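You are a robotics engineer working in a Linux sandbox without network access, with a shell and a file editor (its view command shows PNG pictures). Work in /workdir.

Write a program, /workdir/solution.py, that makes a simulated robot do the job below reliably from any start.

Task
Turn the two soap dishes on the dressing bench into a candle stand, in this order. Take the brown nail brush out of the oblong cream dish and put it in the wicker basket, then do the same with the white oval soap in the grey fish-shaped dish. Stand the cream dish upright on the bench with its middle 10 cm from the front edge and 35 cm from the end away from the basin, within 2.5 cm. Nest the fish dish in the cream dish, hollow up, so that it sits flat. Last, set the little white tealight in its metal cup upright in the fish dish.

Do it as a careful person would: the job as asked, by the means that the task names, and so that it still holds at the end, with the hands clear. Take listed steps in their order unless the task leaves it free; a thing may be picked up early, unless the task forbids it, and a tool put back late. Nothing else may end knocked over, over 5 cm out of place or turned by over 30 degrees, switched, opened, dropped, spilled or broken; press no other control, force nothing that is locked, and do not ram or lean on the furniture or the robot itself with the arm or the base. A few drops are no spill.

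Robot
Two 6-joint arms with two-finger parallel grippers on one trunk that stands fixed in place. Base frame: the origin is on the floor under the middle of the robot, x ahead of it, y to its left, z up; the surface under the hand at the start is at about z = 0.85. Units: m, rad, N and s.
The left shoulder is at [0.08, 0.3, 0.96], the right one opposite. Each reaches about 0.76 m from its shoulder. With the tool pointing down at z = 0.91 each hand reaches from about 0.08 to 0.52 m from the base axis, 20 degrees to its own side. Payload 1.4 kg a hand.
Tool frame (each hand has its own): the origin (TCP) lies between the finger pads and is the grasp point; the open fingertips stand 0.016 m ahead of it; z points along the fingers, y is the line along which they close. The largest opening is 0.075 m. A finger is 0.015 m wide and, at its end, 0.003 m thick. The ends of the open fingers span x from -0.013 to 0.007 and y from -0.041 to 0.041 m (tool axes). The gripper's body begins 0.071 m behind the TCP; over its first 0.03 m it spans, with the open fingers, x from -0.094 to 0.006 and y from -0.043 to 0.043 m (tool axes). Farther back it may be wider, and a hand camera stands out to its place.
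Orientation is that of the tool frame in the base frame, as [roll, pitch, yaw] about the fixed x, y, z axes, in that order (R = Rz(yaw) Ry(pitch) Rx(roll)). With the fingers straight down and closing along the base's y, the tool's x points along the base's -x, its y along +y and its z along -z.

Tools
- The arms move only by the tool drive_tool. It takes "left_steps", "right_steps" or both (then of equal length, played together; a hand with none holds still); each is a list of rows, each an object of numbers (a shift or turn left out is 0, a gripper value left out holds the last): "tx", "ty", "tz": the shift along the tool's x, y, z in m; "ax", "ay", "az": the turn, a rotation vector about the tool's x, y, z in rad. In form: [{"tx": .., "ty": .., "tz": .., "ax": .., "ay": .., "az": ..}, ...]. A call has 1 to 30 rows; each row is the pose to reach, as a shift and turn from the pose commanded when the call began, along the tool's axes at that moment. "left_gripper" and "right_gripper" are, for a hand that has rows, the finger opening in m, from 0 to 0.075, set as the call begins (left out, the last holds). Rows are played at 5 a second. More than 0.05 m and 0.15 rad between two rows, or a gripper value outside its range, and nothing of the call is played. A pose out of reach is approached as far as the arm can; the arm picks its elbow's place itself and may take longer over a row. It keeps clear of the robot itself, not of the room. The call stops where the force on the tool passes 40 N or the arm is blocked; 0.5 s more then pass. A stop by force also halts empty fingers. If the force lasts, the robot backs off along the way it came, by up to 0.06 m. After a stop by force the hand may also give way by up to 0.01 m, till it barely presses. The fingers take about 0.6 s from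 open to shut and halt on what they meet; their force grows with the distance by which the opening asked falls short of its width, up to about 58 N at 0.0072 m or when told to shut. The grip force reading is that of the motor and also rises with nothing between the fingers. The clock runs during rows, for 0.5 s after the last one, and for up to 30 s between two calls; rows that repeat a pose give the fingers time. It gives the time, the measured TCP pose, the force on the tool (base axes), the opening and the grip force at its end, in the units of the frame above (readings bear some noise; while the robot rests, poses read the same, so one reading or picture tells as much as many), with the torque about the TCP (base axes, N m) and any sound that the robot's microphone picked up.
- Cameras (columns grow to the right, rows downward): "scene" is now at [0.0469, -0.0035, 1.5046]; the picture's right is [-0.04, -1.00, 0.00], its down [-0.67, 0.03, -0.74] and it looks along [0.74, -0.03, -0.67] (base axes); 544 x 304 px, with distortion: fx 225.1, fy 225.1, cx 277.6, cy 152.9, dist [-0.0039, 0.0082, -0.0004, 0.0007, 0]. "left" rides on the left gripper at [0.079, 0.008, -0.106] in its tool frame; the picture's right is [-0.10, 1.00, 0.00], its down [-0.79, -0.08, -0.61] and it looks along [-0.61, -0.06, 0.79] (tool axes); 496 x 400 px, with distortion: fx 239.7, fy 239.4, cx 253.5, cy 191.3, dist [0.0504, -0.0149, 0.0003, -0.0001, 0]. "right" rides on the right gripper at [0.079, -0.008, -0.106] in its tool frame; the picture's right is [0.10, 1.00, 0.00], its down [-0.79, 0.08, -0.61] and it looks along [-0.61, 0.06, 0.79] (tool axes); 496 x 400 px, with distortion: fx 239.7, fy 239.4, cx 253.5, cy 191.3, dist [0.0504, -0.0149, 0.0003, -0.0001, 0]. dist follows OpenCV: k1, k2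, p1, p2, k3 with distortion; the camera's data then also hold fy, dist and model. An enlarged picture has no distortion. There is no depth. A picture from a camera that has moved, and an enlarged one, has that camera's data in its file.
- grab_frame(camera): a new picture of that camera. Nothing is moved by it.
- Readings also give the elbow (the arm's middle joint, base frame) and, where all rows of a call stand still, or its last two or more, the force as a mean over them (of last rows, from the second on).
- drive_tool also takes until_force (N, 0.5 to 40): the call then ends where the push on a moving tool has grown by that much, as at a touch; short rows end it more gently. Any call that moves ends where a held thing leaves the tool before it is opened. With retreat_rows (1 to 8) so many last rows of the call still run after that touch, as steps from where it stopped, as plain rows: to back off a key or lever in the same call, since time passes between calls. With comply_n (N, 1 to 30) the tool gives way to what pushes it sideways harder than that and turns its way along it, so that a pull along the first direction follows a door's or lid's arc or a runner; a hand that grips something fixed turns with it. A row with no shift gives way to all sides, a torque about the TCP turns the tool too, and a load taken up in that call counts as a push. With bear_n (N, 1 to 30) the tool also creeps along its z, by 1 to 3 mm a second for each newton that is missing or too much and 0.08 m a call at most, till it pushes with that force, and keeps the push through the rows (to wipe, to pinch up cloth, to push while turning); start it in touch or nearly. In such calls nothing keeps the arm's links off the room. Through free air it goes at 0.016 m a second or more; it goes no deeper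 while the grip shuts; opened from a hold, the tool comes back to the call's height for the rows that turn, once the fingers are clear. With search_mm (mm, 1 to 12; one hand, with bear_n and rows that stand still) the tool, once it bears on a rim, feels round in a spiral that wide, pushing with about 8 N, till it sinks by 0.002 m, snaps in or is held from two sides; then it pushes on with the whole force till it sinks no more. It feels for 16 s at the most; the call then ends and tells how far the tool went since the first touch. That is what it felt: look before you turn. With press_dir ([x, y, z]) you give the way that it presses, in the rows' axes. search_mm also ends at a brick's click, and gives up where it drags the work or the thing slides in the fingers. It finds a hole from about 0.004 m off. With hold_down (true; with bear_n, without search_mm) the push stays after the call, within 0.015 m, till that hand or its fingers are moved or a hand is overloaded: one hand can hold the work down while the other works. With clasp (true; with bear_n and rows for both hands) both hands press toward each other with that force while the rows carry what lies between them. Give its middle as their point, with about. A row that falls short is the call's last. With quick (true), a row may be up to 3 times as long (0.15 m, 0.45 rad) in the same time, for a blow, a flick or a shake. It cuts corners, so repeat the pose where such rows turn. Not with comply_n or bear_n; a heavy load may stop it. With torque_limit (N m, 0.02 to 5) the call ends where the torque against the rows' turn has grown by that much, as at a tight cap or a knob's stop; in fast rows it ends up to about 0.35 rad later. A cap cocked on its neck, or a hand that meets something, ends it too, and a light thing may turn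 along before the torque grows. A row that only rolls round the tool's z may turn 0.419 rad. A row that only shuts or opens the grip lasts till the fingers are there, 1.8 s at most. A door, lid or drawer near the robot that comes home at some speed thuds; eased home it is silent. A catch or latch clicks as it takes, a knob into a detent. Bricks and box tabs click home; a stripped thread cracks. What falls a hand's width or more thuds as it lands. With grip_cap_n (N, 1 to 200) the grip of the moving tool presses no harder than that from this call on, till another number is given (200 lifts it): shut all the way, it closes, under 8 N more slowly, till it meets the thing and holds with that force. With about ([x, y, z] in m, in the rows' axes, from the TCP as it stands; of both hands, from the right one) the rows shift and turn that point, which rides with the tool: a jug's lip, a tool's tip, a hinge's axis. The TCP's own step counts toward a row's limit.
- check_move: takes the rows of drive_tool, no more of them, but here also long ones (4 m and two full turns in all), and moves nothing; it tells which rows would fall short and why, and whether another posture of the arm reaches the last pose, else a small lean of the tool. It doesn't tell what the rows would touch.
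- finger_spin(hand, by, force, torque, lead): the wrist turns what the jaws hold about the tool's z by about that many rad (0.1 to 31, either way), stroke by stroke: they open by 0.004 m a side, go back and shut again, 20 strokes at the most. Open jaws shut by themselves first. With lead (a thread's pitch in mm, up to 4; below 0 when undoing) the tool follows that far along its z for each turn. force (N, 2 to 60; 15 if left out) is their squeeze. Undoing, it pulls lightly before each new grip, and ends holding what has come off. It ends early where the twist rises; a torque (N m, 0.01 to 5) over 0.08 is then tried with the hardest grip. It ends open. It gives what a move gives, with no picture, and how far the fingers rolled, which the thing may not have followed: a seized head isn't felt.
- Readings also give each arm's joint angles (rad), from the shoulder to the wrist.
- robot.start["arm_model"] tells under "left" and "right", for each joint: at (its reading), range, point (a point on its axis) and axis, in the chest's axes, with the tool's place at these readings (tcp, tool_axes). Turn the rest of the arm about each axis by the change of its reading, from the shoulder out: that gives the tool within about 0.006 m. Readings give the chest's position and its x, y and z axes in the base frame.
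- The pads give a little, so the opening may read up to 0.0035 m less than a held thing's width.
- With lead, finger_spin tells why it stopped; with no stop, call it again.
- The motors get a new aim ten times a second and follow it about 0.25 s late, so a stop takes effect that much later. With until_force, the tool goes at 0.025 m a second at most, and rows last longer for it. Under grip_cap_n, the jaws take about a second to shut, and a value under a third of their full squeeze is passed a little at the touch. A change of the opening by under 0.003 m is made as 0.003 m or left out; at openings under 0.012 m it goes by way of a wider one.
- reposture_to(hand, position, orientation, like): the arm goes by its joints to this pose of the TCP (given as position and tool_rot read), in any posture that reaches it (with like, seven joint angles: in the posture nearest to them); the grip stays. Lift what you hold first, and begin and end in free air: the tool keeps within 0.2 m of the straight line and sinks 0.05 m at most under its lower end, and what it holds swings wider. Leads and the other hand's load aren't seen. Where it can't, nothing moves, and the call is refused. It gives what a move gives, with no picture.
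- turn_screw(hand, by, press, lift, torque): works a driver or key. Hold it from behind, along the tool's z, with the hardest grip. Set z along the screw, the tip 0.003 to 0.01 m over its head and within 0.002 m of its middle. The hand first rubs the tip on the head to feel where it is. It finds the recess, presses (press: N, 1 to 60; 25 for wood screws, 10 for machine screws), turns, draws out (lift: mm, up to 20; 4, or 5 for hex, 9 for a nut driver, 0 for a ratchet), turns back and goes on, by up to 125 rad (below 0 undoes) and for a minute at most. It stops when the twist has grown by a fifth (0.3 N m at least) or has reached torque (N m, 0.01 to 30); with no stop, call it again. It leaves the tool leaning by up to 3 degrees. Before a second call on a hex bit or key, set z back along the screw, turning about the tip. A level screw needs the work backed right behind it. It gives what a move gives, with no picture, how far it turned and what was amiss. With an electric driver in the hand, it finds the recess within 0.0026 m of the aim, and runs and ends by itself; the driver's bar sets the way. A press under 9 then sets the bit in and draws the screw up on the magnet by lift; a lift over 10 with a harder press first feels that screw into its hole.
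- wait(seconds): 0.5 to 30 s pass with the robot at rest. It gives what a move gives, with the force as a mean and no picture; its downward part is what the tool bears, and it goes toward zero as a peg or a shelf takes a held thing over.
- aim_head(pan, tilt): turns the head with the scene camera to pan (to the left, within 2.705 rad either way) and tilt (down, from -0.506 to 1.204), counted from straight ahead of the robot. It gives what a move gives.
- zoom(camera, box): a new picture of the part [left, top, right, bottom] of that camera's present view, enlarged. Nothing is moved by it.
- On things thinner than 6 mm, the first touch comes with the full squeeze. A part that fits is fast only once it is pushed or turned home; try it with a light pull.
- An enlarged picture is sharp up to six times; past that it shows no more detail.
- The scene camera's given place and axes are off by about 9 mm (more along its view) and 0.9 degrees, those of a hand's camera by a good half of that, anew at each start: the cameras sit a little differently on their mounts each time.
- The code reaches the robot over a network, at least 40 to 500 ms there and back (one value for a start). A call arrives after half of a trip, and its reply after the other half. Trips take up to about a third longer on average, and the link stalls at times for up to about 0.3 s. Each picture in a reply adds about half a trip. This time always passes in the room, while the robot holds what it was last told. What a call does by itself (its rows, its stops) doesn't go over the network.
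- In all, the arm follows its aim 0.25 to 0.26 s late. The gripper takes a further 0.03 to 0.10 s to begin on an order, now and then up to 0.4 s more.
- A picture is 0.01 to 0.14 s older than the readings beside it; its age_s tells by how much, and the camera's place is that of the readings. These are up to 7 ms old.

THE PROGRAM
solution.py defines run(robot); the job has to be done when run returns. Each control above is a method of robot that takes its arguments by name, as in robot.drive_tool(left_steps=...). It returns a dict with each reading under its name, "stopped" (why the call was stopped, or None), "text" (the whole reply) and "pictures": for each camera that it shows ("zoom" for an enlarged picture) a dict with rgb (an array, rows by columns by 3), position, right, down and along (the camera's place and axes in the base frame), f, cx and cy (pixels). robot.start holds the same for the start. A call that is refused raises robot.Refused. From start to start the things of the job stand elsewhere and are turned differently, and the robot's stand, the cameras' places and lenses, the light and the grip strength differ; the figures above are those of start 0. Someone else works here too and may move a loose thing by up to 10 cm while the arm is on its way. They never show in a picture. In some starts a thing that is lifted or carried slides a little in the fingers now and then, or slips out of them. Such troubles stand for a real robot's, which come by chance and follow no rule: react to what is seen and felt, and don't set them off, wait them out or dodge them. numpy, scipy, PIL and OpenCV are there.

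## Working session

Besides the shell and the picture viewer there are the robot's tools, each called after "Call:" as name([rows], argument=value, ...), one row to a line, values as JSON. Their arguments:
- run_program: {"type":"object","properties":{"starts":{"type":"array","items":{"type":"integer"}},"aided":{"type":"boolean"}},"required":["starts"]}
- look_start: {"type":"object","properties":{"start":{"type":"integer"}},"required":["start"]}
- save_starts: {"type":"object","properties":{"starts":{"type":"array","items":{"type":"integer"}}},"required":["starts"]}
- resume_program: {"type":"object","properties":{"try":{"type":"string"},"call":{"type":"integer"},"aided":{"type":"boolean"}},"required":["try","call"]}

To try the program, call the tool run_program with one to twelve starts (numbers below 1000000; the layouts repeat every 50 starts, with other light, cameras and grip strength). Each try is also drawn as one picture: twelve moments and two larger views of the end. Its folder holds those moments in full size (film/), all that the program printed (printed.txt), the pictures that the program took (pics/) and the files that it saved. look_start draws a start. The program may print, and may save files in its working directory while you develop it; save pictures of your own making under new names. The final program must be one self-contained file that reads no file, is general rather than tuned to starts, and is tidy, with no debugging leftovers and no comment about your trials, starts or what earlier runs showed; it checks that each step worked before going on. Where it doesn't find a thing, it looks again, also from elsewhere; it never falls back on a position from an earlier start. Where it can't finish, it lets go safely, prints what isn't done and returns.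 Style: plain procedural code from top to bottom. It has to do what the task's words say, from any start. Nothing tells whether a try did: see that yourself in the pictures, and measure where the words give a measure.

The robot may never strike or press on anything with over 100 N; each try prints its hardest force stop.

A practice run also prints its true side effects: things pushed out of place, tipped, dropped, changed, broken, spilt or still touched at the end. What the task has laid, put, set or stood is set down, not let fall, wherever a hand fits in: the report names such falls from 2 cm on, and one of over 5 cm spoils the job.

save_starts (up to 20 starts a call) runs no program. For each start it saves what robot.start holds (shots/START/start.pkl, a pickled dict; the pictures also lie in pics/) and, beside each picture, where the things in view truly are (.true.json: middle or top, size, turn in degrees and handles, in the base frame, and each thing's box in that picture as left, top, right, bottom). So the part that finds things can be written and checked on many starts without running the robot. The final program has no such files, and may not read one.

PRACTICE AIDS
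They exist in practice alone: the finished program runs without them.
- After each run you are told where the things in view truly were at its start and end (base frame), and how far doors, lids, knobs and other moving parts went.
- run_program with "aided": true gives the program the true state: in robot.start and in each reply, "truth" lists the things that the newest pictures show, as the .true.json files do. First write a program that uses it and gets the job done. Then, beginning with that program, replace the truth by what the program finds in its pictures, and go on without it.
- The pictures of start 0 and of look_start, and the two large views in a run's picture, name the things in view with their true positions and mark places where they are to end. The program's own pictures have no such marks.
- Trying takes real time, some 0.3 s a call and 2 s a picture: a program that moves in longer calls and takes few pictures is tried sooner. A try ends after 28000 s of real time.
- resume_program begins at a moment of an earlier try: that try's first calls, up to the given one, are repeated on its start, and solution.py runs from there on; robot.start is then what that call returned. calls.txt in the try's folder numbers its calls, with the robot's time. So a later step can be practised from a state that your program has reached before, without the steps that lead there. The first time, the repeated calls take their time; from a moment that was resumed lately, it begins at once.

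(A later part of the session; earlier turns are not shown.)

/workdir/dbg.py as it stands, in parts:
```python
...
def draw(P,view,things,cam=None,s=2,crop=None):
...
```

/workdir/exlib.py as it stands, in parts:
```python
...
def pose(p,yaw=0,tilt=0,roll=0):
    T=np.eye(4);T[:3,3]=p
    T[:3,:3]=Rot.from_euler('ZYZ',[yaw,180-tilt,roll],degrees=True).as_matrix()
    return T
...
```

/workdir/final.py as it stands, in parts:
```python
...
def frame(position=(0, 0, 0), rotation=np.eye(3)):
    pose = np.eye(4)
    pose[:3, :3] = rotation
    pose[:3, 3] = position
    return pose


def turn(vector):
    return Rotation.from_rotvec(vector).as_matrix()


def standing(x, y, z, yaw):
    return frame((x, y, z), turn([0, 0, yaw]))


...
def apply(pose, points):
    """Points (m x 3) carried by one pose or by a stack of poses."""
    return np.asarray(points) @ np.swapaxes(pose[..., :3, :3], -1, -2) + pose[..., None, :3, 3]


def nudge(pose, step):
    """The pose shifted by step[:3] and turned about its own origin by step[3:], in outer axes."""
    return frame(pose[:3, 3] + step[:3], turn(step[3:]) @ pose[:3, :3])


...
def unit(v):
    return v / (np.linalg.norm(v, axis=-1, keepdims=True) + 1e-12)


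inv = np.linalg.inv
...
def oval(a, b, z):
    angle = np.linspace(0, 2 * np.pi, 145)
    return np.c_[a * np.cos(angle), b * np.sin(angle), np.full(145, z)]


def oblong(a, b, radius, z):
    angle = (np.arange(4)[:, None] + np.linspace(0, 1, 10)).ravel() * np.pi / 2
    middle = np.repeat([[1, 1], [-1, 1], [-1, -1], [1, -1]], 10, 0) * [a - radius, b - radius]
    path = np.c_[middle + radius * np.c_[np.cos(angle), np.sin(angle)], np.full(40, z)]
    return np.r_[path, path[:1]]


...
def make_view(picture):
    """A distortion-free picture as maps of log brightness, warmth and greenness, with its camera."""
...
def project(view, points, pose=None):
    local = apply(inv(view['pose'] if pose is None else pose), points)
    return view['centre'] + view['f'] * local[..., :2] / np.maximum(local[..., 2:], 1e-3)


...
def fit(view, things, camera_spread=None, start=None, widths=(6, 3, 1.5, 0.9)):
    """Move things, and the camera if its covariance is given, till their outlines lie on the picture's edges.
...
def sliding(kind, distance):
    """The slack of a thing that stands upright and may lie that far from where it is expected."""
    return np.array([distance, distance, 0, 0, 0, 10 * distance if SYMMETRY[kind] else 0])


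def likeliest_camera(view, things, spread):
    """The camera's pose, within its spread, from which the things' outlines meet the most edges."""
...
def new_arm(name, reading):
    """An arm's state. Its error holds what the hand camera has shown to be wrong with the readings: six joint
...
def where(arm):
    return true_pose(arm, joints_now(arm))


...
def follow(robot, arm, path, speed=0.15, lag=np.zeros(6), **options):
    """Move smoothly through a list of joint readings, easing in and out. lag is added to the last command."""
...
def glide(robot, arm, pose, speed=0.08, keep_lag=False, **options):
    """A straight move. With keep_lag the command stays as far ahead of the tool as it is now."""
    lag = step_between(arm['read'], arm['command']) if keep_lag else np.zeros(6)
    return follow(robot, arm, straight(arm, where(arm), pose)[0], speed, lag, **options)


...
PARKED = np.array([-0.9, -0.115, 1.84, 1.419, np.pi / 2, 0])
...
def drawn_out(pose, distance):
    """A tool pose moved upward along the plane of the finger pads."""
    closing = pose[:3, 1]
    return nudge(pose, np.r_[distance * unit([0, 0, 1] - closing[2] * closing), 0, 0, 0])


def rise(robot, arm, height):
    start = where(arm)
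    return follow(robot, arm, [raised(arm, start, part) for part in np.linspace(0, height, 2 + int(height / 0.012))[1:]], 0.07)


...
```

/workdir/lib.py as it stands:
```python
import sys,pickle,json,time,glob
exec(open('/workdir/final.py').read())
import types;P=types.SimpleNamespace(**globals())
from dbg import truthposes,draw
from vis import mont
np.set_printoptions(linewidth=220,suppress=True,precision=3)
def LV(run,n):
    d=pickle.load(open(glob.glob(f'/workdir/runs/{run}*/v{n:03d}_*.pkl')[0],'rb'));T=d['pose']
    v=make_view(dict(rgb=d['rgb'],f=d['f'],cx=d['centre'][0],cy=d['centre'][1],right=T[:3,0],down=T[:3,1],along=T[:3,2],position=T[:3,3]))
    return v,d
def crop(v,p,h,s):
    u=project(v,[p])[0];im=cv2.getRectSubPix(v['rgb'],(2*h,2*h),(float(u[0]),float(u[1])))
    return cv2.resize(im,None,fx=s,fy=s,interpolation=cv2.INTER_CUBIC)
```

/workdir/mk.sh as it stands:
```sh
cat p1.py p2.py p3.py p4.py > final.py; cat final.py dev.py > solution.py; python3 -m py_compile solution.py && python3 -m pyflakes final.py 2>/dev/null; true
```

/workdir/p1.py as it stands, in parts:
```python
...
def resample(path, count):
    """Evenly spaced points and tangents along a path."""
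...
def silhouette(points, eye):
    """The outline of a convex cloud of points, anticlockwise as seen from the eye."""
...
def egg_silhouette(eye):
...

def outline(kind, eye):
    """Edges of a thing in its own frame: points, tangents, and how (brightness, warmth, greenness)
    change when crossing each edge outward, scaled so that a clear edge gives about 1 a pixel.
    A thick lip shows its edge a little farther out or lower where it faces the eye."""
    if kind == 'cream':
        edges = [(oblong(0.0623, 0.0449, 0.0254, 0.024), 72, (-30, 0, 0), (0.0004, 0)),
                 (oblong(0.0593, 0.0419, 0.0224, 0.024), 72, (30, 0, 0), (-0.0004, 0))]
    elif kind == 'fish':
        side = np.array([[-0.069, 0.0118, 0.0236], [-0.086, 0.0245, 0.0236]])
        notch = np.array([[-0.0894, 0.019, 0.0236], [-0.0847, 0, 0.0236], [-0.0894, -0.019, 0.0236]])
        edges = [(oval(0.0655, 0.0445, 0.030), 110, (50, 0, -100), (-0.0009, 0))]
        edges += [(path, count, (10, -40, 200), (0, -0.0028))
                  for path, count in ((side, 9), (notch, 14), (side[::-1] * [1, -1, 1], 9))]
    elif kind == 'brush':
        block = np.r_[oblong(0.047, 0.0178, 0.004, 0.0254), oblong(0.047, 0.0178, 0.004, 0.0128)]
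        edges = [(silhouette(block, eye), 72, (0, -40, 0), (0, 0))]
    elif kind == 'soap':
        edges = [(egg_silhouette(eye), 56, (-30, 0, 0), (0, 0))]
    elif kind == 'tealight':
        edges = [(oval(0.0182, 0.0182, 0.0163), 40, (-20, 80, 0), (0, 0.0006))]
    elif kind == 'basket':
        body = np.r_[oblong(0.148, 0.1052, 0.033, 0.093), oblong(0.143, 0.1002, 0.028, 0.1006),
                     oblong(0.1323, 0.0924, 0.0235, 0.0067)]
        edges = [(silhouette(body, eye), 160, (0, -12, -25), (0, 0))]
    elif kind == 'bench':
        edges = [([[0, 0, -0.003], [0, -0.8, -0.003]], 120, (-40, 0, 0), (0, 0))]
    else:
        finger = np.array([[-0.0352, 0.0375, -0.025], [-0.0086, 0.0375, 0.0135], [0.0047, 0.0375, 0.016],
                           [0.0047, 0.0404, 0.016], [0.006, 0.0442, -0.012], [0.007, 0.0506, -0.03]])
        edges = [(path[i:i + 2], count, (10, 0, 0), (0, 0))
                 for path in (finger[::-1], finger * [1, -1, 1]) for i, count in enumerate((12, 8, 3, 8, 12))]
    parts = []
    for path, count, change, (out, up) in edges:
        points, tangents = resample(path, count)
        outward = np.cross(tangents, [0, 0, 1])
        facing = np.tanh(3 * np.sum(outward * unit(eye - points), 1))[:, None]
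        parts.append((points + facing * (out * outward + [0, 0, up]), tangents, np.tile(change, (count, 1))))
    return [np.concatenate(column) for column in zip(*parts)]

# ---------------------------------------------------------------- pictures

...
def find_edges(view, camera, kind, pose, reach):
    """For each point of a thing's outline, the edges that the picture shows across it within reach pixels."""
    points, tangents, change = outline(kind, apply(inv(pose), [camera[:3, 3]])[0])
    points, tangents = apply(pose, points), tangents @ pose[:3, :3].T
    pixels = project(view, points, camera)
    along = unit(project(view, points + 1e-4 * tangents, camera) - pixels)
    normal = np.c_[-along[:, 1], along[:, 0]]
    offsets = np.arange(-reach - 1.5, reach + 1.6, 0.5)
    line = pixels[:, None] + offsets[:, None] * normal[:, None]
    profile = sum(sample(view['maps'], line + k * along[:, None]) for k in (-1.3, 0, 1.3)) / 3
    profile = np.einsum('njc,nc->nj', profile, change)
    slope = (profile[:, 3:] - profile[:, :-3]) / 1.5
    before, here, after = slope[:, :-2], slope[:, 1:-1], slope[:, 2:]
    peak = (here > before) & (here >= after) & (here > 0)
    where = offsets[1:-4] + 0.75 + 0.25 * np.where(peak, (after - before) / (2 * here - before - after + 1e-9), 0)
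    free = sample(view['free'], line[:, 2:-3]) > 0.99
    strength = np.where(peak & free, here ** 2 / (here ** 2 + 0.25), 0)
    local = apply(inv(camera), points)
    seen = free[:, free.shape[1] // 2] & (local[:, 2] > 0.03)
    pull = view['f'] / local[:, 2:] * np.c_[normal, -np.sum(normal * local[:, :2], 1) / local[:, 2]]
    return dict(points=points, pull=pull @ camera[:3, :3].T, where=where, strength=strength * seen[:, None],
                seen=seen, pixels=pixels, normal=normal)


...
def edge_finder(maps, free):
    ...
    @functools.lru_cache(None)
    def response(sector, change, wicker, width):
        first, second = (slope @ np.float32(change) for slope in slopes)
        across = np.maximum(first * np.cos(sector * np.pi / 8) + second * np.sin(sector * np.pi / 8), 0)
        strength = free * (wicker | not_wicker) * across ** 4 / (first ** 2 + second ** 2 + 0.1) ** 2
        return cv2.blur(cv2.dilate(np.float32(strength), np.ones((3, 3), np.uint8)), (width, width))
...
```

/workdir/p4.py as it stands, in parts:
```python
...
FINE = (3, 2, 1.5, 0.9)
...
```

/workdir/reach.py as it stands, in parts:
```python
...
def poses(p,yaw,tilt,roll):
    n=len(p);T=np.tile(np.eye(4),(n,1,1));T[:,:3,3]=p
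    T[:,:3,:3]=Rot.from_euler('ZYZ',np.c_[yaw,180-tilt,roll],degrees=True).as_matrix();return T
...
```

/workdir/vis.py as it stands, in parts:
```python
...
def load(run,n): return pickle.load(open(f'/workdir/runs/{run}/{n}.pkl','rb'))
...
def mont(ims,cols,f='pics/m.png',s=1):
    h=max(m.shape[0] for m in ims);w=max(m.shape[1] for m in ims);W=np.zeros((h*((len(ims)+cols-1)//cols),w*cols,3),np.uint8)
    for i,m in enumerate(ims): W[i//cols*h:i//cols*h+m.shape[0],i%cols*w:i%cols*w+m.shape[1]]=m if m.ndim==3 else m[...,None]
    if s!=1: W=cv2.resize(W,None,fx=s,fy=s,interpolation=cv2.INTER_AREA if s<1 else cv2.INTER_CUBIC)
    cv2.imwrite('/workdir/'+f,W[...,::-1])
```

```bash
cd /workdir; cut -c1-200 runs/015_start14/printed.txt; awk 'NR>122' runs/015_start14/calls.txt | cut -c1-110 | head -60
```

```text
low lag [-2.1  2.3 -1.4] off [-1. -1.] z 0.871 0.882 tilt 1 yaw 2.0
open lag [-2.2  2.8 -1.5] off [ 0. -1.] z 0.869 0.88 tilt 1 yaw 2.0
low lag [-1.1  0.3 -0.7] off [ 1. -1.] z 0.874 0.885 tilt 1 yaw 1.0
open lag [-1.1  1.7 -1.6] off [6. 0.] z 0.867 0.877 tilt 5 yaw 1.0
low lag [-0.7 -1.  -0.9] off [ 0. -1.] z 0.874 0.885 tilt 1 yaw 17.0
open lag [-1.4  0.5 -2.9] off [ 3. -5.] z 0.868 0.878 tilt 9 yaw 14.0
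low lag [-1.6  2.1 -2. ] off [ 3. -5.] z 0.868 0.878 tilt 9 yaw 14.0
open lag [-1.7  2.3 -2.1] off [ 3. -5.] z 0.868 0.878 tilt 9 yaw 14.0
low lag [-3.1  2.8 -4.1] off [ 3. -5.] z 0.868 0.878 tilt 9 yaw 14.0
open lag [-3.1  2.7 -4.3] off [ 3. -5.] z 0.868 0.878 tilt 9 yaw 14.0
123 223.9 s drive_tool
124 224.8 s drive_tool
125 225.0 s grab_frame
126 225.1 s grab_frame
127 226.3 s wait
128 227.3 s drive_tool
129 228.3 s drive_tool
130 229.3 s drive_tool
131 230.3 s drive_tool
132 231.3 s drive_tool
133 232.3 s drive_tool
134 233.3 s drive_tool
135 234.3 s drive_tool
136 235.3 s drive_tool
137 236.3 s drive_tool
138 237.3 s drive_tool
139 238.3 s drive_tool
140 239.3 s drive_tool
141 239.4 s grab_frame
142 240.6 s wait
143 241.8 s drive_tool
144 241.9 s grab_frame
145 243.0 s wait
146 243.3 s grab_frame
147 244.4 s wait
148 245.8 s drive_tool
149 247.1 s drive_tool
150 248.1 s drive_tool
151 249.0 s drive_tool
152 250.1 s drive_tool
153 250.1 s grab_frame
154 251.3 s wait
155 252.3 s drive_tool
156 253.3 s drive_tool
157 254.3 s drive_tool
158 255.3 s drive_tool
159 256.3 s drive_tool
160 257.3 s drive_tool
161 258.3 s drive_tool
162 259.3 s drive_tool
163 260.4 s drive_tool
164 260.4 s grab_frame
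165 261.6 s wait
166 262.8 s drive_tool
167 262.9 s grab_frame
168 264.0 s wait
169 264.1 s grab_frame
170 265.3 s wait
171 266.7 s drive_tool
172 268.3 s drive_tool
173 269.3 s drive_tool
174 270.4 s drive_tool
175 270.4 s grab_frame
176 271.6 s wait
177 272.6 s drive_tool
178 273.6 s drive_tool
179 274.6 s drive_tool
180 275.6 s drive_tool
181 276.6 s drive_tool
182 277.6 s drive_tool
```

```bash
cd /workdir; sh mk.sh; cat final.py > solution.py; cat >> solution.py <<'EOF'
import pickle
def run(robot):
    np.set_printoptions(precision=1,suppress=True)
    arm=new_arm('left',robot.start)
    def tr(tag):
        r=robot.grab_frame(camera='scene');T={(t['name'],'top' in t):t for t in r['truth']}
        f,c=T.get(('spa dish',True)),T[('soap dish',False)];ff=T[('fish soap dish',False)]
        top=np.array(f['top']);c0=np.array(c['centre'])
        print(tag,'off',(top-c0)[:2]*1000,'z',top[2],ff['centre'],'tilt',ff['tilt'],'yaw',(ff['yaw']-c['yaw']+180)%360-180)
        return r,top
    def zoom(tag):
        r,top=tr(tag);v=make_view(r['pictures']['scene']);u=project(v,[top])[0]
        z=robot.zoom(camera='scene',box=[int(u[0]-45),int(u[1]-30),int(u[0]+45),int(u[1]+25)])
        pickle.dump(dict(z['pictures']['zoom'],truth=r['truth']),open(tag+'.pkl','wb'))
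        z=robot.grab_frame(camera='left');pickle.dump(dict(z['pictures']['left'],truth=r['truth']),open(tag+'_l.pkl','wb'))
    arm['command']=nudge(arm['read'],[-0.0022,0.0028,-0.0015,0,0,0])
    zoom('a')
    glide(robot,arm,drawn_out(where(arm),0.025),0.04);zoom('b');rise(robot,arm,0.06);zoom('c')
    follow(robot,arm,[PARKED]);zoom('d')
    for i in range(5):
        robot.wait(seconds=30);tr('wait')
EOF
```

```text
(no output)
```

Call:
resume_program(try="015_start14", call=145, aided=true)

```text
start 14: the program ran to its end; ended at 407 s after 25 calls; force stops 0; side effects: none; picture: runs/016_start14/film.png
truly, at the start (base frame, m): worn nail brush middle [0.41, -0.08, 0.876], turned 180.0 degrees; guest basket top [0.612, 0.088, 0.858], turned -92.0 degrees; guest soap middle [0.41, 0.2, 0.871], turned -180.0 degrees; soap dish middle [0.41, -0.08, 0.862], turned 180.0 degrees; dressing bench top top [0.69, -0.36, 0.85], turned -180.0 degrees; fish soap dish middle [0.399, 0.2, 0.865], turned 180.0 degrees; soap dish top [0.41, -0.08, 0.86], turned 180.0 degrees; tealight middle [0.416, -0.196, 0.858], turned -112.0 degrees; spa dish top [0.41, 0.2, 0.854], turned 180.0 degrees; guest basket middle [0.612, 0.088, 0.9], turned -92.0 degrees; bench top left drawer middle [0.524, 0.171, 0.634], slid to 0.0 (shut 0.0, open 0.43); face cloth middle [0.739, -0.266, 0.853], its own corners [[0.897, -0.111, 0.853], [0.595, -0.108, 0.853], [0.587, -0.412, 0.853], [0.889, -0.414, 0.853]], 100% lying open; hairbrush middle [0.7, -0.591, 0.87], turned -168.0 degrees
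truly, at the end (base frame, m): worn nail brush middle [0.598, 0.151, 0.871], turned -180.0 degrees; guest basket top [0.612, 0.088, 0.858], turned -92.0 degrees; guest soap middle [0.578, 0.05, 0.875], turned -173.0 degrees; soap dish middle [0.398, 0.063, 0.862], turned 177.0 degrees; dressing bench top top [0.69, -0.36, 0.85], turned -180.0 degrees; fish soap dish middle [0.387, 0.063, 0.88], turned 179.0 degrees; soap dish top [0.398, 0.063, 0.86], turned 177.0 degrees; tealight middle [0.416, -0.196, 0.858], turned -112.0 degrees; spa dish top [0.398, 0.062, 0.869], turned 179.0 degrees; towel warmer switch middle [0.428, 0.63, 0.834], turned to -7.0 degrees (shut -7.0, open 7.0); towel warmer door middle [0.427, 0.779, 0.999], turned to 0.0 degrees (shut 0.0, open 110.0)
truly, parts that move: bench top left drawer slides from 0 (shut) to 430 (open) mm: 0 at the start, 0 to 0 on the way, 0 at the end; towel warmer door turns from 0 (shut) to 110 (open) degrees: 0 at the start, 0 to 0 on the way, 0 at the end; towel warmer switch turns from -7 (shut) to 7 (open) degrees: -7 at the start, -7 to -7 on the way, -7 at the end
a off [ 0. -1.] z 0.869 [0.387, 0.063, 0.88] tilt 1 yaw 2.0
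b off [ 0. -1.] z 0.869 [0.387, 0.063, 0.88] tilt 1 yaw 2.0
c off [ 0. -1.] z 0.869 [0.387, 0.063, 0.88] tilt 1 yaw 2.0
d off [ 0. -1.] z 0.869 [0.387, 0.063, 0.88] tilt 1 yaw 2.0
wait off [ 0. -1.] z 0.869 [0.387, 0.063, 0.88] tilt 1 yaw 2.0
wait off [ 0. -1.] z 0.869 [0.387, 0.063, 0.88] tilt 1 yaw 2.0
wait off [ 0. -1.] z 0.869 [0.387, 0.063, 0.88] tilt 1 yaw 2.0
wait off [ 0. -1.] z 0.869 [0.387, 0.063, 0.88] tilt 1 yaw 2.0
wait off [ 0. -1.] z 0.869 [0.387, 0.063, 0.88] tilt 1 yaw 2.0
```

```bash
cd /workdir; cat > t13.py <<'EOF'
from lib import *
ims=[]
for t in ['a','d','a_l','b_l','c_l']:
    d=pickle.load(open(f'runs/016_start14/{t}.pkl','rb'));v=make_view(d);print(t,v['f'],v['rgb'].shape);ims.append(v['rgb'])
mont(ims,3)
EOF
python3 t13.py
```

```text
a 1253.1 (307, 544, 3)
d 1253.1 (307, 544, 3)
a_l 239.7 (400, 496, 3)
b_l 239.7 (400, 496, 3)
c_l 239.7 (400, 496, 3)
```

View /workdir/pics/m.png

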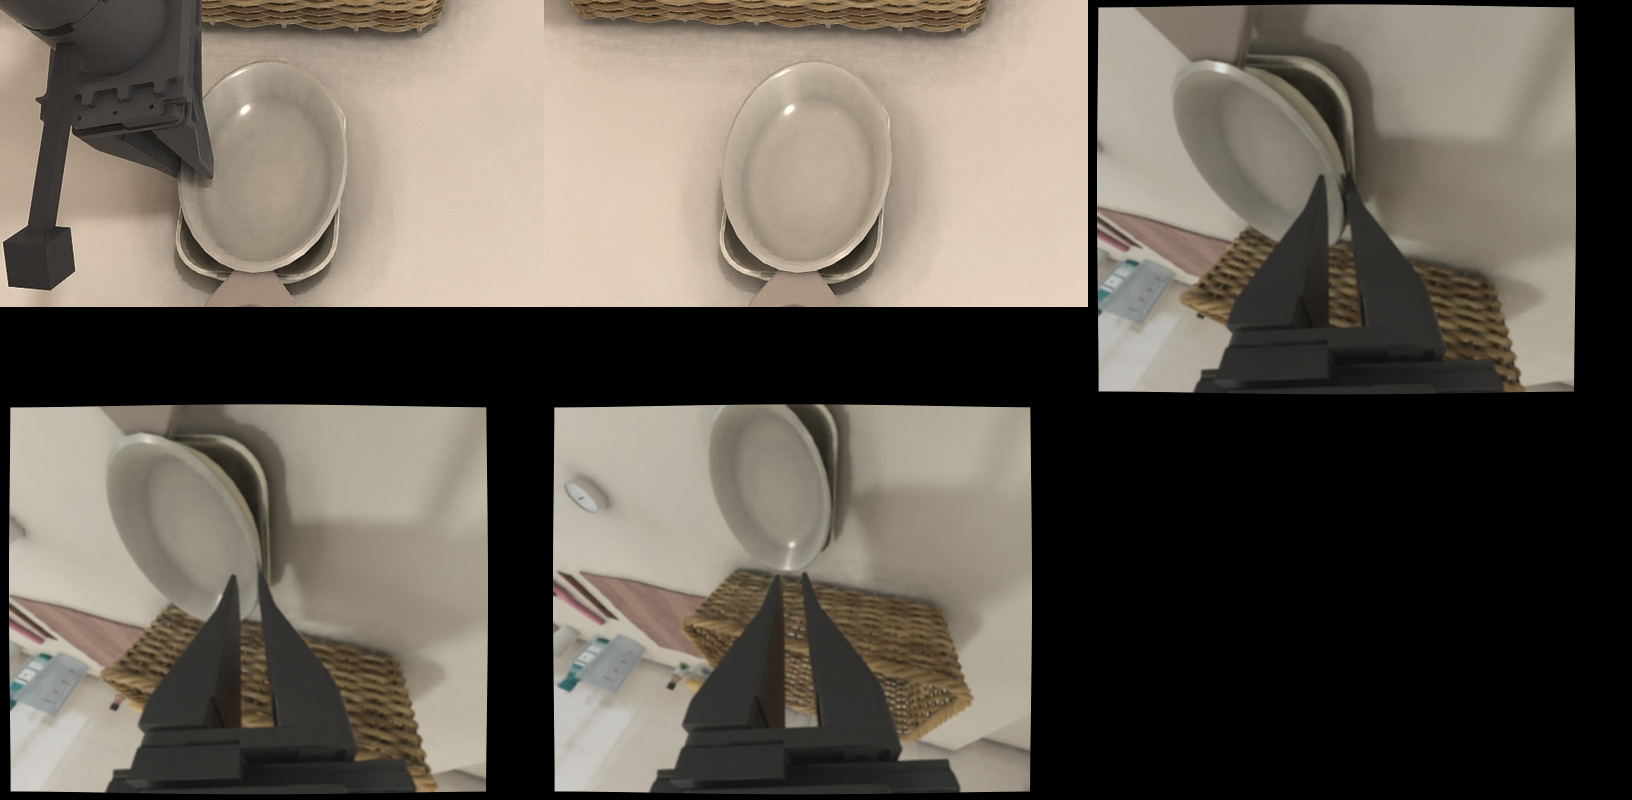

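```bash
cd /workdir; cat > t13.py <<'EOF'
from lib import *
def locate(view, kind, pose, slack, pivot=None):
    arm = view['pose'][:3, 3] - (pose[:3, 3] if pivot is None else pivot)
    swing = np.block([[np.eye(3), np.cross(arm, np.eye(3))], [np.zeros((3, 3)), np.eye(3)]])
    spread = swing @ np.diag(slack) ** 2 @ swing.T
    things = [(kind, pose, np.zeros(6))]
    poses, [(match, _)], _ = fit(view, things, spread, [likeliest_camera(view, things, spread), pose], FINE)
    return view['pose'] @ inv(poses[0]) @ pose, match
def pz(T): return '(%.1f %.1f %.1f) r%.1f p%.1f y%.1f'%(*(T[:3,3]*1000),*Rotation.from_matrix(T[:3,:3]).as_euler('xyz',degrees=True))
hv,hd=LV('010_start14',103);W=hd['world'];print(pz(W['cream']),pz(W['fish']))
ims=[]
for t in ['a','b','c','d']:
    d=pickle.load(open(f'runs/016_start14/{t}.pkl','rb'));v=make_view(d);v['pose']=hv['pose']
    for zs in (0.004,0.0005):
        F,m=locate(v,'fish',W['cream']@frame((0,0,0.015),turn([0,0,np.pi])),[0.004,0.004,zs,0.08,0.08,0.05]);print(t,pz(F),'%.2f'%m)
    v2=dict(v,free=v['free'].copy())
    for ring in (oval(0.067,0.0445,0.029),oblong(0.012,0.024,0.004,0.022)-[0.078,0,0]):
        cv2.fillConvexPoly(v2['free'],cv2.convexHull(np.int32(project(v,apply(F,ring)))),0)
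    p,mm,_=fit(v2,[('cream',W['cream'],sliding('cream',0.004))]);print('   cream',pz(p[1]),mm)
    if t in 'ad': ims.append(draw(P,v,[('fish',F)],s=2)[:,200:900]);ims.append(draw(P,v2,[('cream',p[1])],s=2)[:,200:900])
for n in (9,103,141,165,200):
    v,d=LV('010_start14',n)
    F,m=locate(v,'fish',d['world']['fish'],[0.004,0.004,0.004,0.08,0.08,0.05]);print(n,pz(F),'%.2f'%m)
mont(ims,2)
EOF
python3 t13.py
```

```text
(388.0 64.2 850.0) r0.0 p-0.0 y177.5 (400.5 200.7 850.0) r0.0 p-0.0 y0.5
a (388.7 63.8 863.9) r-3.3 p-3.7 y-3.1 0.56
a (390.7 65.8 861.9) r5.5 p0.8 y-1.2 0.66
   cream (388.3 64.1 850.0) r0.0 p-0.0 y177.5 [(np.float64(0.700096137695137), np.float64(0.4097222222222222))]
b (388.1 65.6 863.0) r-2.5 p-4.2 y-3.0 0.48
b (389.7 64.2 862.4) r-3.2 p-4.1 y-3.0 0.52
   cream (388.3 64.0 850.0) r0.0 p-0.0 y177.4 [(np.float64(0.5712319482859866), np.float64(0.5277777777777778))]
c (390.2 64.3 861.6) r-3.0 p-4.5 y-2.9 0.54
c (389.8 64.1 862.2) r-3.2 p-4.4 y-2.9 0.54
   cream (388.3 64.1 850.0) r0.0 p-0.0 y177.5 [(np.float64(0.5759680234014557), np.float64(0.5347222222222222))]
d (391.3 64.7 859.9) r-2.8 p-5.0 y-3.2 0.56
d (390.0 64.2 861.9) r-3.2 p-4.6 y-3.2 0.55
   cream (388.2 63.8 850.0) r0.0 p-0.0 y177.1 [(np.float64(0.5468436144828664), np.float64(0.5416666666666666))]
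9 (399.7 203.8 847.6) r3.6 p2.2 y1.3 0.74
103 (400.3 203.7 847.5) r4.1 p1.3 y1.2 0.76
141 (390.9 68.6 860.5) r4.9 p-0.6 y-1.3 0.60
165 (390.7 68.8 861.1) r4.9 p-0.4 y-1.0 0.59
200 (393.3 67.6 856.2) r3.1 p-0.6 y-1.7 0.68
```

View /workdir/pics/m.png

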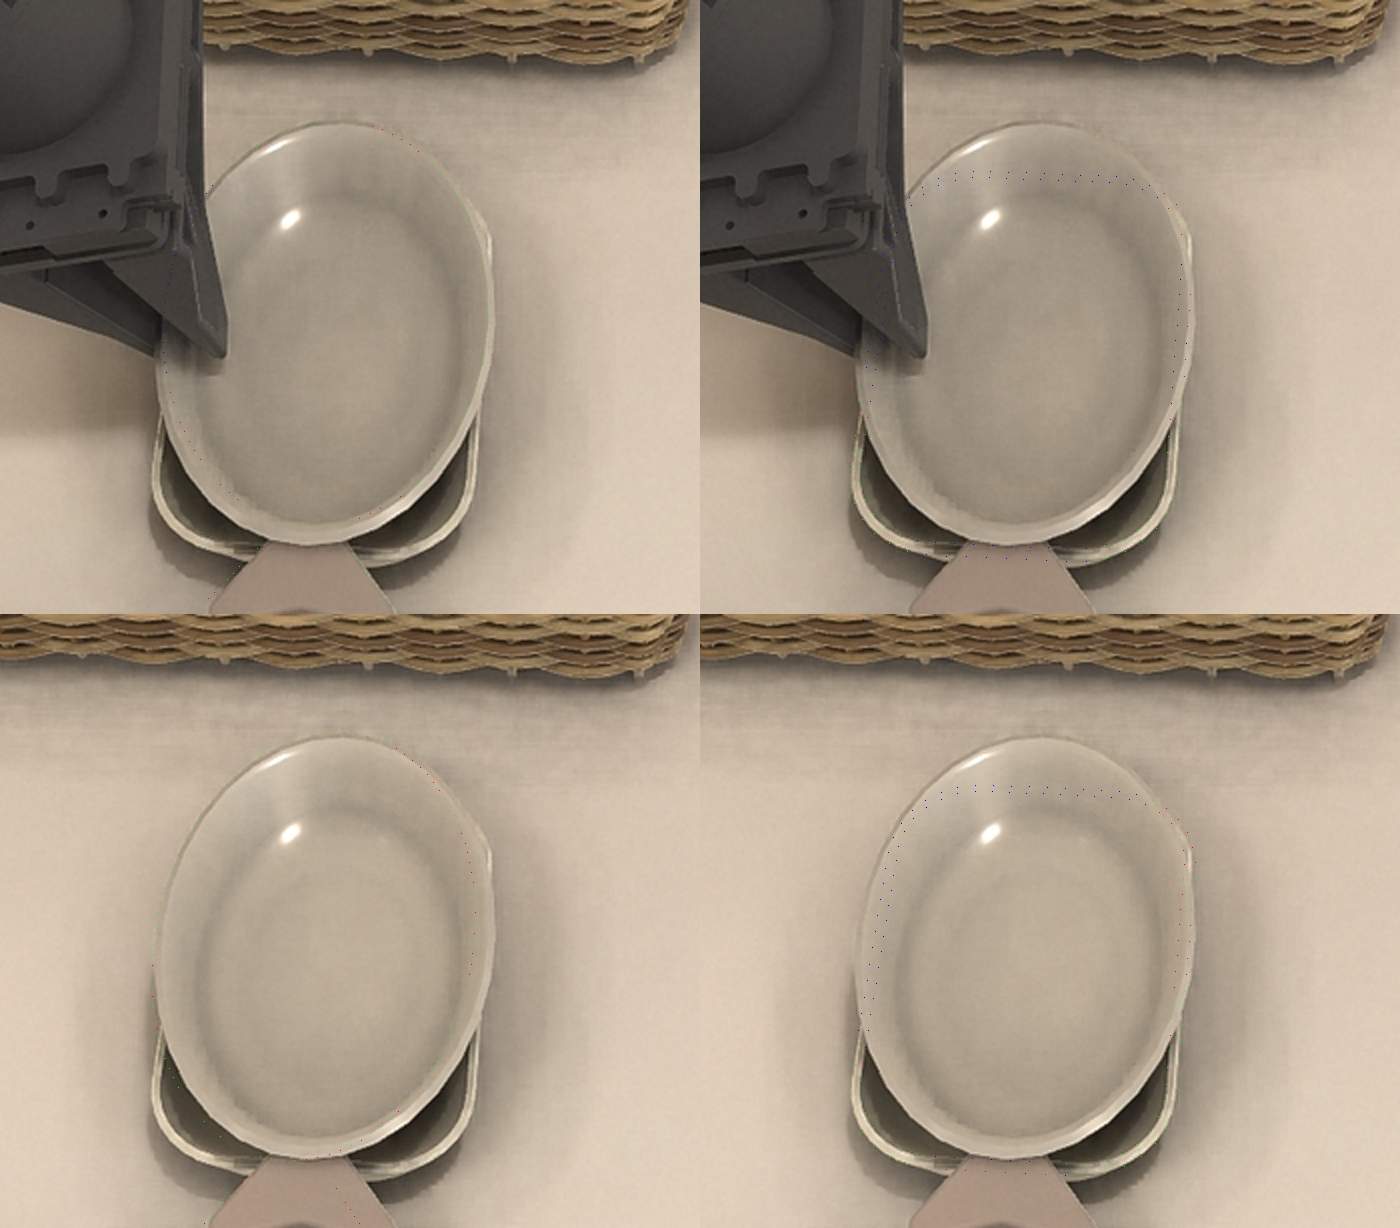

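```bash
cd /workdir; cat > t14.py <<'EOF'
from lib import *
def unwrap(v,F,z=0.029):
    ang=np.linspace(0,2*np.pi,720);off=np.arange(-0.008,0.008,0.0002)
    n=unit(np.c_[0.0445*np.cos(ang),0.0668*np.sin(ang)])
    p=np.c_[0.0668*np.cos(ang),0.0445*np.sin(ang)][None]+off[:,None,None]*n[None]
    p=np.dstack([p,np.full(p.shape[:2],z)])
    u=project(v,apply(F,p.reshape(-1,3))).reshape(len(off),-1,2).astype(np.float32)
    im=cv2.remap(v['rgb'],u,None,cv2.INTER_CUBIC);m=cv2.remap(v['maps'],u,None,cv2.INTER_LINEAR)
    c=np.uint8(np.clip(np.dstack([128+m[...,1]*900,128+m[...,2]*3000,128+m[...,0]*200]),0,255))
    im=np.uint8(np.clip((im.astype(float)-np.median(im))*2+140,0,255))
    o=np.hstack([im,c]);o[40,::12]=(255,0,0);o[-1]=0
    return o
if __name__=='__main__':
    hv,hd=LV('010_start14',103);W=hd['world'];ims=[]
    d=pickle.load(open(f'runs/016_start14/d.pkl','rb'));v=make_view(d);v['pose']=hv['pose']
    ims.append(unwrap(v,standing(0.388,0.0635,0.865,np.radians(-1))))
    ims.append(unwrap(hv,W['fish']))
    for r,n in [('010_start14',106),('010_start14',111),('010_start14',73),('010_start14',90)]:
        v,d=LV(r,n);ims.append(unwrap(v,d['world']['fish']))
    for r,n in [('010_start14',118),('010_start14',120),('010_start14',125)]:
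        v,d=LV(r,n);ims.append(unwrap(v,d['tool']@d['held'][1]))
    mont(ims,1)
EOF
python3 t14.py
```

```text
(no output)
```

View /workdir/pics/m.png

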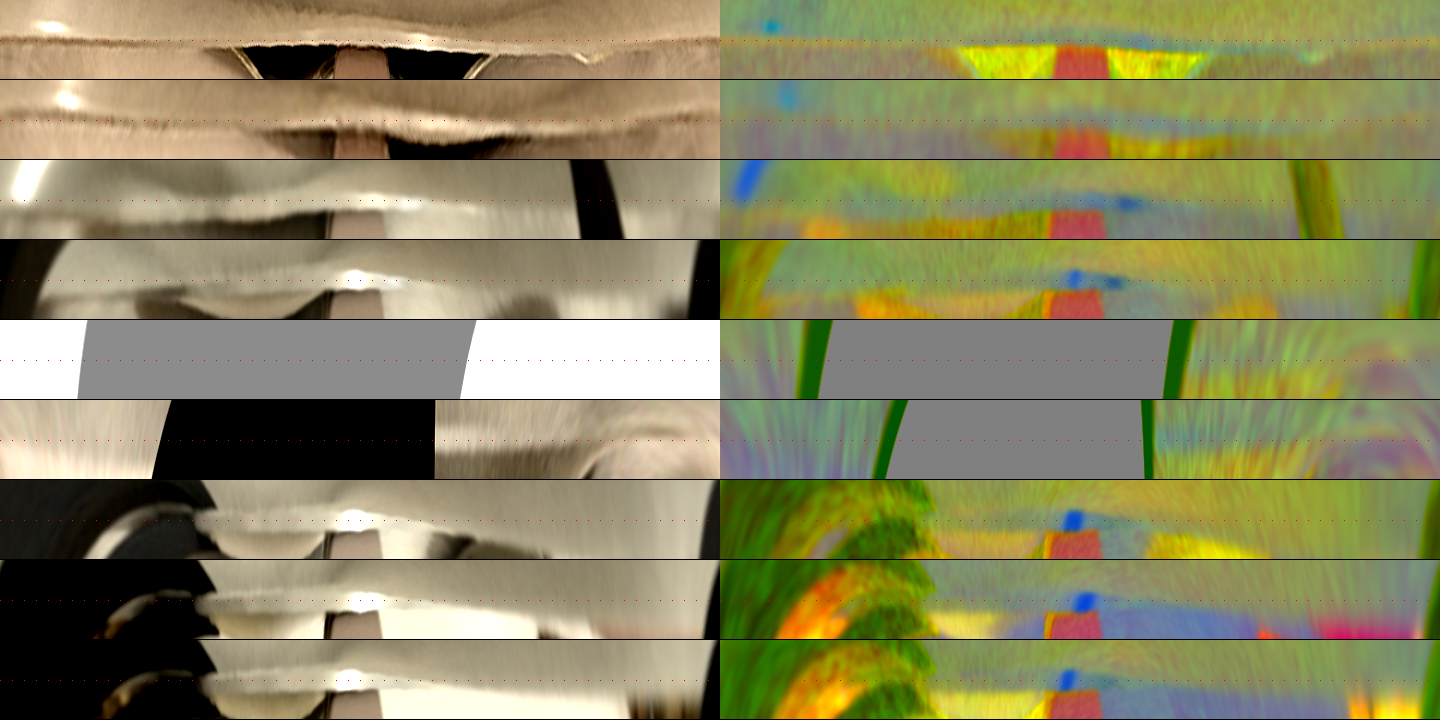

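```bash
cd /workdir; cp p1.py old/p1_v2.py; cp p4.py old/p4_v2.py; python3 - <<'EOF'
s=open('p1.py').read()
a=s.index('def outline(kind, eye):');b=s.index('# ---------------------------------------------------------------- pictures')
new='''def outline(kind, eye):
    """Edges of a thing in its own frame: points, tangents, and two ways in which (brightness, warmth, greenness)
    may change when crossing each edge outward, scaled so that a clear edge gives about 1 a pixel.
    A thick lip shows its edge a little farther out or lower where it faces the eye."""
    if kind == 'cream':
        edges = [(oblong(0.0623, 0.0449, 0.0254, 0.024), 72, [(-30, 0, 0)], (0.0004, 0)),
                 (oblong(0.0593, 0.0419, 0.0224, 0.024), 72, [(30, 0, 0)], (-0.0004, 0))]
    elif kind == 'fish':
        side = np.array([[-0.069, 0.0118, 0.0236], [-0.086, 0.0245, 0.0236]])
        notch = np.array([[-0.0894, 0.019, 0.0236], [-0.0847, 0, 0.0236], [-0.0894, -0.019, 0.0236]])
        edges = [(oval(Q[0], Q[1], Q[2]), 90, [(Q[6], 0, -Q[7]), (-Q[8], 0, 0)], (Q[9], Q[10])),
                 (oval(Q[3], Q[4], Q[5]), 50, [(Q[11], 0, -Q[12])], (Q[13], 0))]
        edges += [(path, count, [(10, -40, 200)], (0, -0.0028))
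                  for path, count in ((side, 9), (notch, 14), (side[::-1] * [1, -1, 1], 9))]
    elif kind == 'brush':
        block = np.r_[oblong(0.047, 0.0178, 0.004, 0.0254), oblong(0.047, 0.0178, 0.004, 0.0128)]
        edges = [(silhouette(block, eye), 72, [(0, -40, 0)], (0, 0))]
    elif kind == 'soap':
        edges = [(egg_silhouette(eye), 56, [(-30, 0, 0)], (0, 0))]
    elif kind == 'tealight':
        edges = [(oval(0.0182, 0.0182, 0.0163), 40, [(-20, 80, 0)], (0, 0.0006))]
    elif kind == 'basket':
        body = np.r_[oblong(0.148, 0.1052, 0.033, 0.093), oblong(0.143, 0.1002, 0.028, 0.1006),
                     oblong(0.1323, 0.0924, 0.0235, 0.0067)]
        edges = [(silhouette(body, eye), 160, [(0, -12, -25)], (0, 0))]
    elif kind == 'bench':
        edges = [([[0, 0, -0.003], [0, -0.8, -0.003]], 120, [(-40, 0, 0)], (0, 0))]
    else:
        finger = np.array([[-0.0352, 0.0375, -0.025], [-0.0086, 0.0375, 0.0135], [0.0047, 0.0375, 0.016],
                           [0.0047, 0.0404, 0.016], [0.006, 0.0442, -0.012], [0.007, 0.0506, -0.03]])
        edges = [(path[i:i + 2], count, [(10, 0, 0)], (0, 0))
                 for path in (finger[::-1], finger * [1, -1, 1]) for i, count in enumerate((12, 8, 3, 8, 12))]
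    parts = []
    for path, count, changes, (out, up) in edges:
        points, tangents = resample(path, count)
        outward = np.cross(tangents, [0, 0, 1])
        facing = np.tanh(3 * np.sum(outward * unit(eye - points), 1))[:, None]
        parts.append((points + facing * (out * outward + [0, 0, up]), tangents,
                      np.tile(changes[0] + changes[-1], (count, 1))))
    return [np.concatenate(column) for column in zip(*parts)]

Q=[0.0678,0.0447,0.0272,0.0645,0.0415,0.029,50,100,30,0,0,50,100,0]
'''
s=s[:a]+new+'\n'+s[b:]
s=s.replace('''    profile = np.einsum('njc,nc->nj', profile, change)
    slope = (profile[:, 3:] - profile[:, :-3]) / 1.5
''','''    slope = np.einsum('njc,nkc->njk', profile[:, 3:] - profile[:, :-3], change.reshape(-1, 2, 3)).max(2) / 1.5
''')
s=s.replace('''    def response(sector, change, wicker, width):
        first, second''','''    def response(sector, change, wicker, width):
        if len(change) > 3:
            return np.maximum(response(sector, change[:3], wicker, width), response(sector, change[3:], wicker, width))
        first, second''')
open('p1.py','w').write(s)
EOF
sh mk.sh; python3 t13.py; python3 - <<'EOF'
import pickle
for f in ['S.pkl','S2.pkl','D.pkl','D2.pkl']:
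    d=pickle.load(open('/workdir/'+f,'rb'));print(f,type(d),len(d));e=d[0] if isinstance(d,list) else next(iter(d.items()));print(str([type(x) if not isinstance(x,(str,int)) else x for x in e])[:300])
EOF
```

```text
(388.0 64.2 850.0) r0.0 p-0.0 y177.5 (400.5 200.7 850.0) r0.0 p-0.0 y0.5
a (387.1 66.3 866.4) r6.2 p1.0 y-5.3 0.60
a (387.7 62.8 865.1) r-1.2 p0.6 y-1.1 0.58
   cream (388.3 64.1 850.0) r0.0 p-0.0 y177.5 [(np.float64(0.6829184779970026), np.float64(0.4513888888888889))]
b (383.3 62.5 872.1) r-1.3 p2.0 y-0.9 0.63
b (387.9 63.0 865.1) r-0.7 p0.7 y-1.0 0.60
   cream (388.3 64.2 850.0) r0.0 p-0.0 y177.6 [(np.float64(0.6833888776466728), np.float64(0.4305555555555556))]
c (384.1 62.5 870.8) r-1.3 p1.6 y-0.8 0.61
c (388.0 63.3 865.1) r-0.1 p0.5 y-0.9 0.58
   cream (388.3 64.1 850.0) r0.0 p-0.0 y177.5 [(np.float64(0.6918598010551907), np.float64(0.4305555555555556))]
d (383.7 63.0 871.1) r-0.8 p1.9 y-0.7 0.61
d (387.3 63.9 865.2) r-0.3 p1.1 y-0.7 0.57
   cream (388.3 64.0 850.0) r0.0 p-0.0 y177.4 [(np.float64(0.6843591495960227), np.float64(0.4583333333333333))]
9 (398.5 204.7 849.5) r7.1 p1.4 y0.9 0.64
103 (399.3 204.1 850.8) r6.9 p0.1 y1.0 0.67
141 (391.0 68.1 863.8) r3.4 p-2.8 y-1.2 0.68
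165 (390.9 67.6 863.7) r2.7 p-3.2 y-0.9 0.66
200 (390.6 67.8 864.2) r2.3 p-2.5 y-1.1 0.68
S.pkl <class 'dict'> 46
['ca', <class 'numpy.float64'>]
S2.pkl <class 'dict'> 54
['ca', <class 'numpy.float64'>]
D.pkl <class 'list'> 87
['008_start0', 's_l', <class 'dict'>, <class 'dict'>, <class 'list'>, <class 'list'>, <class 'list'>, <class 'numpy.ndarray'>]
D2.pkl <class 'list'> 87
['008_start0', 's_l', <class 'dict'>, <class 'dict'>, <class 'list'>, <class 'list'>, <class 'list'>, <class 'numpy.ndarray'>]
```

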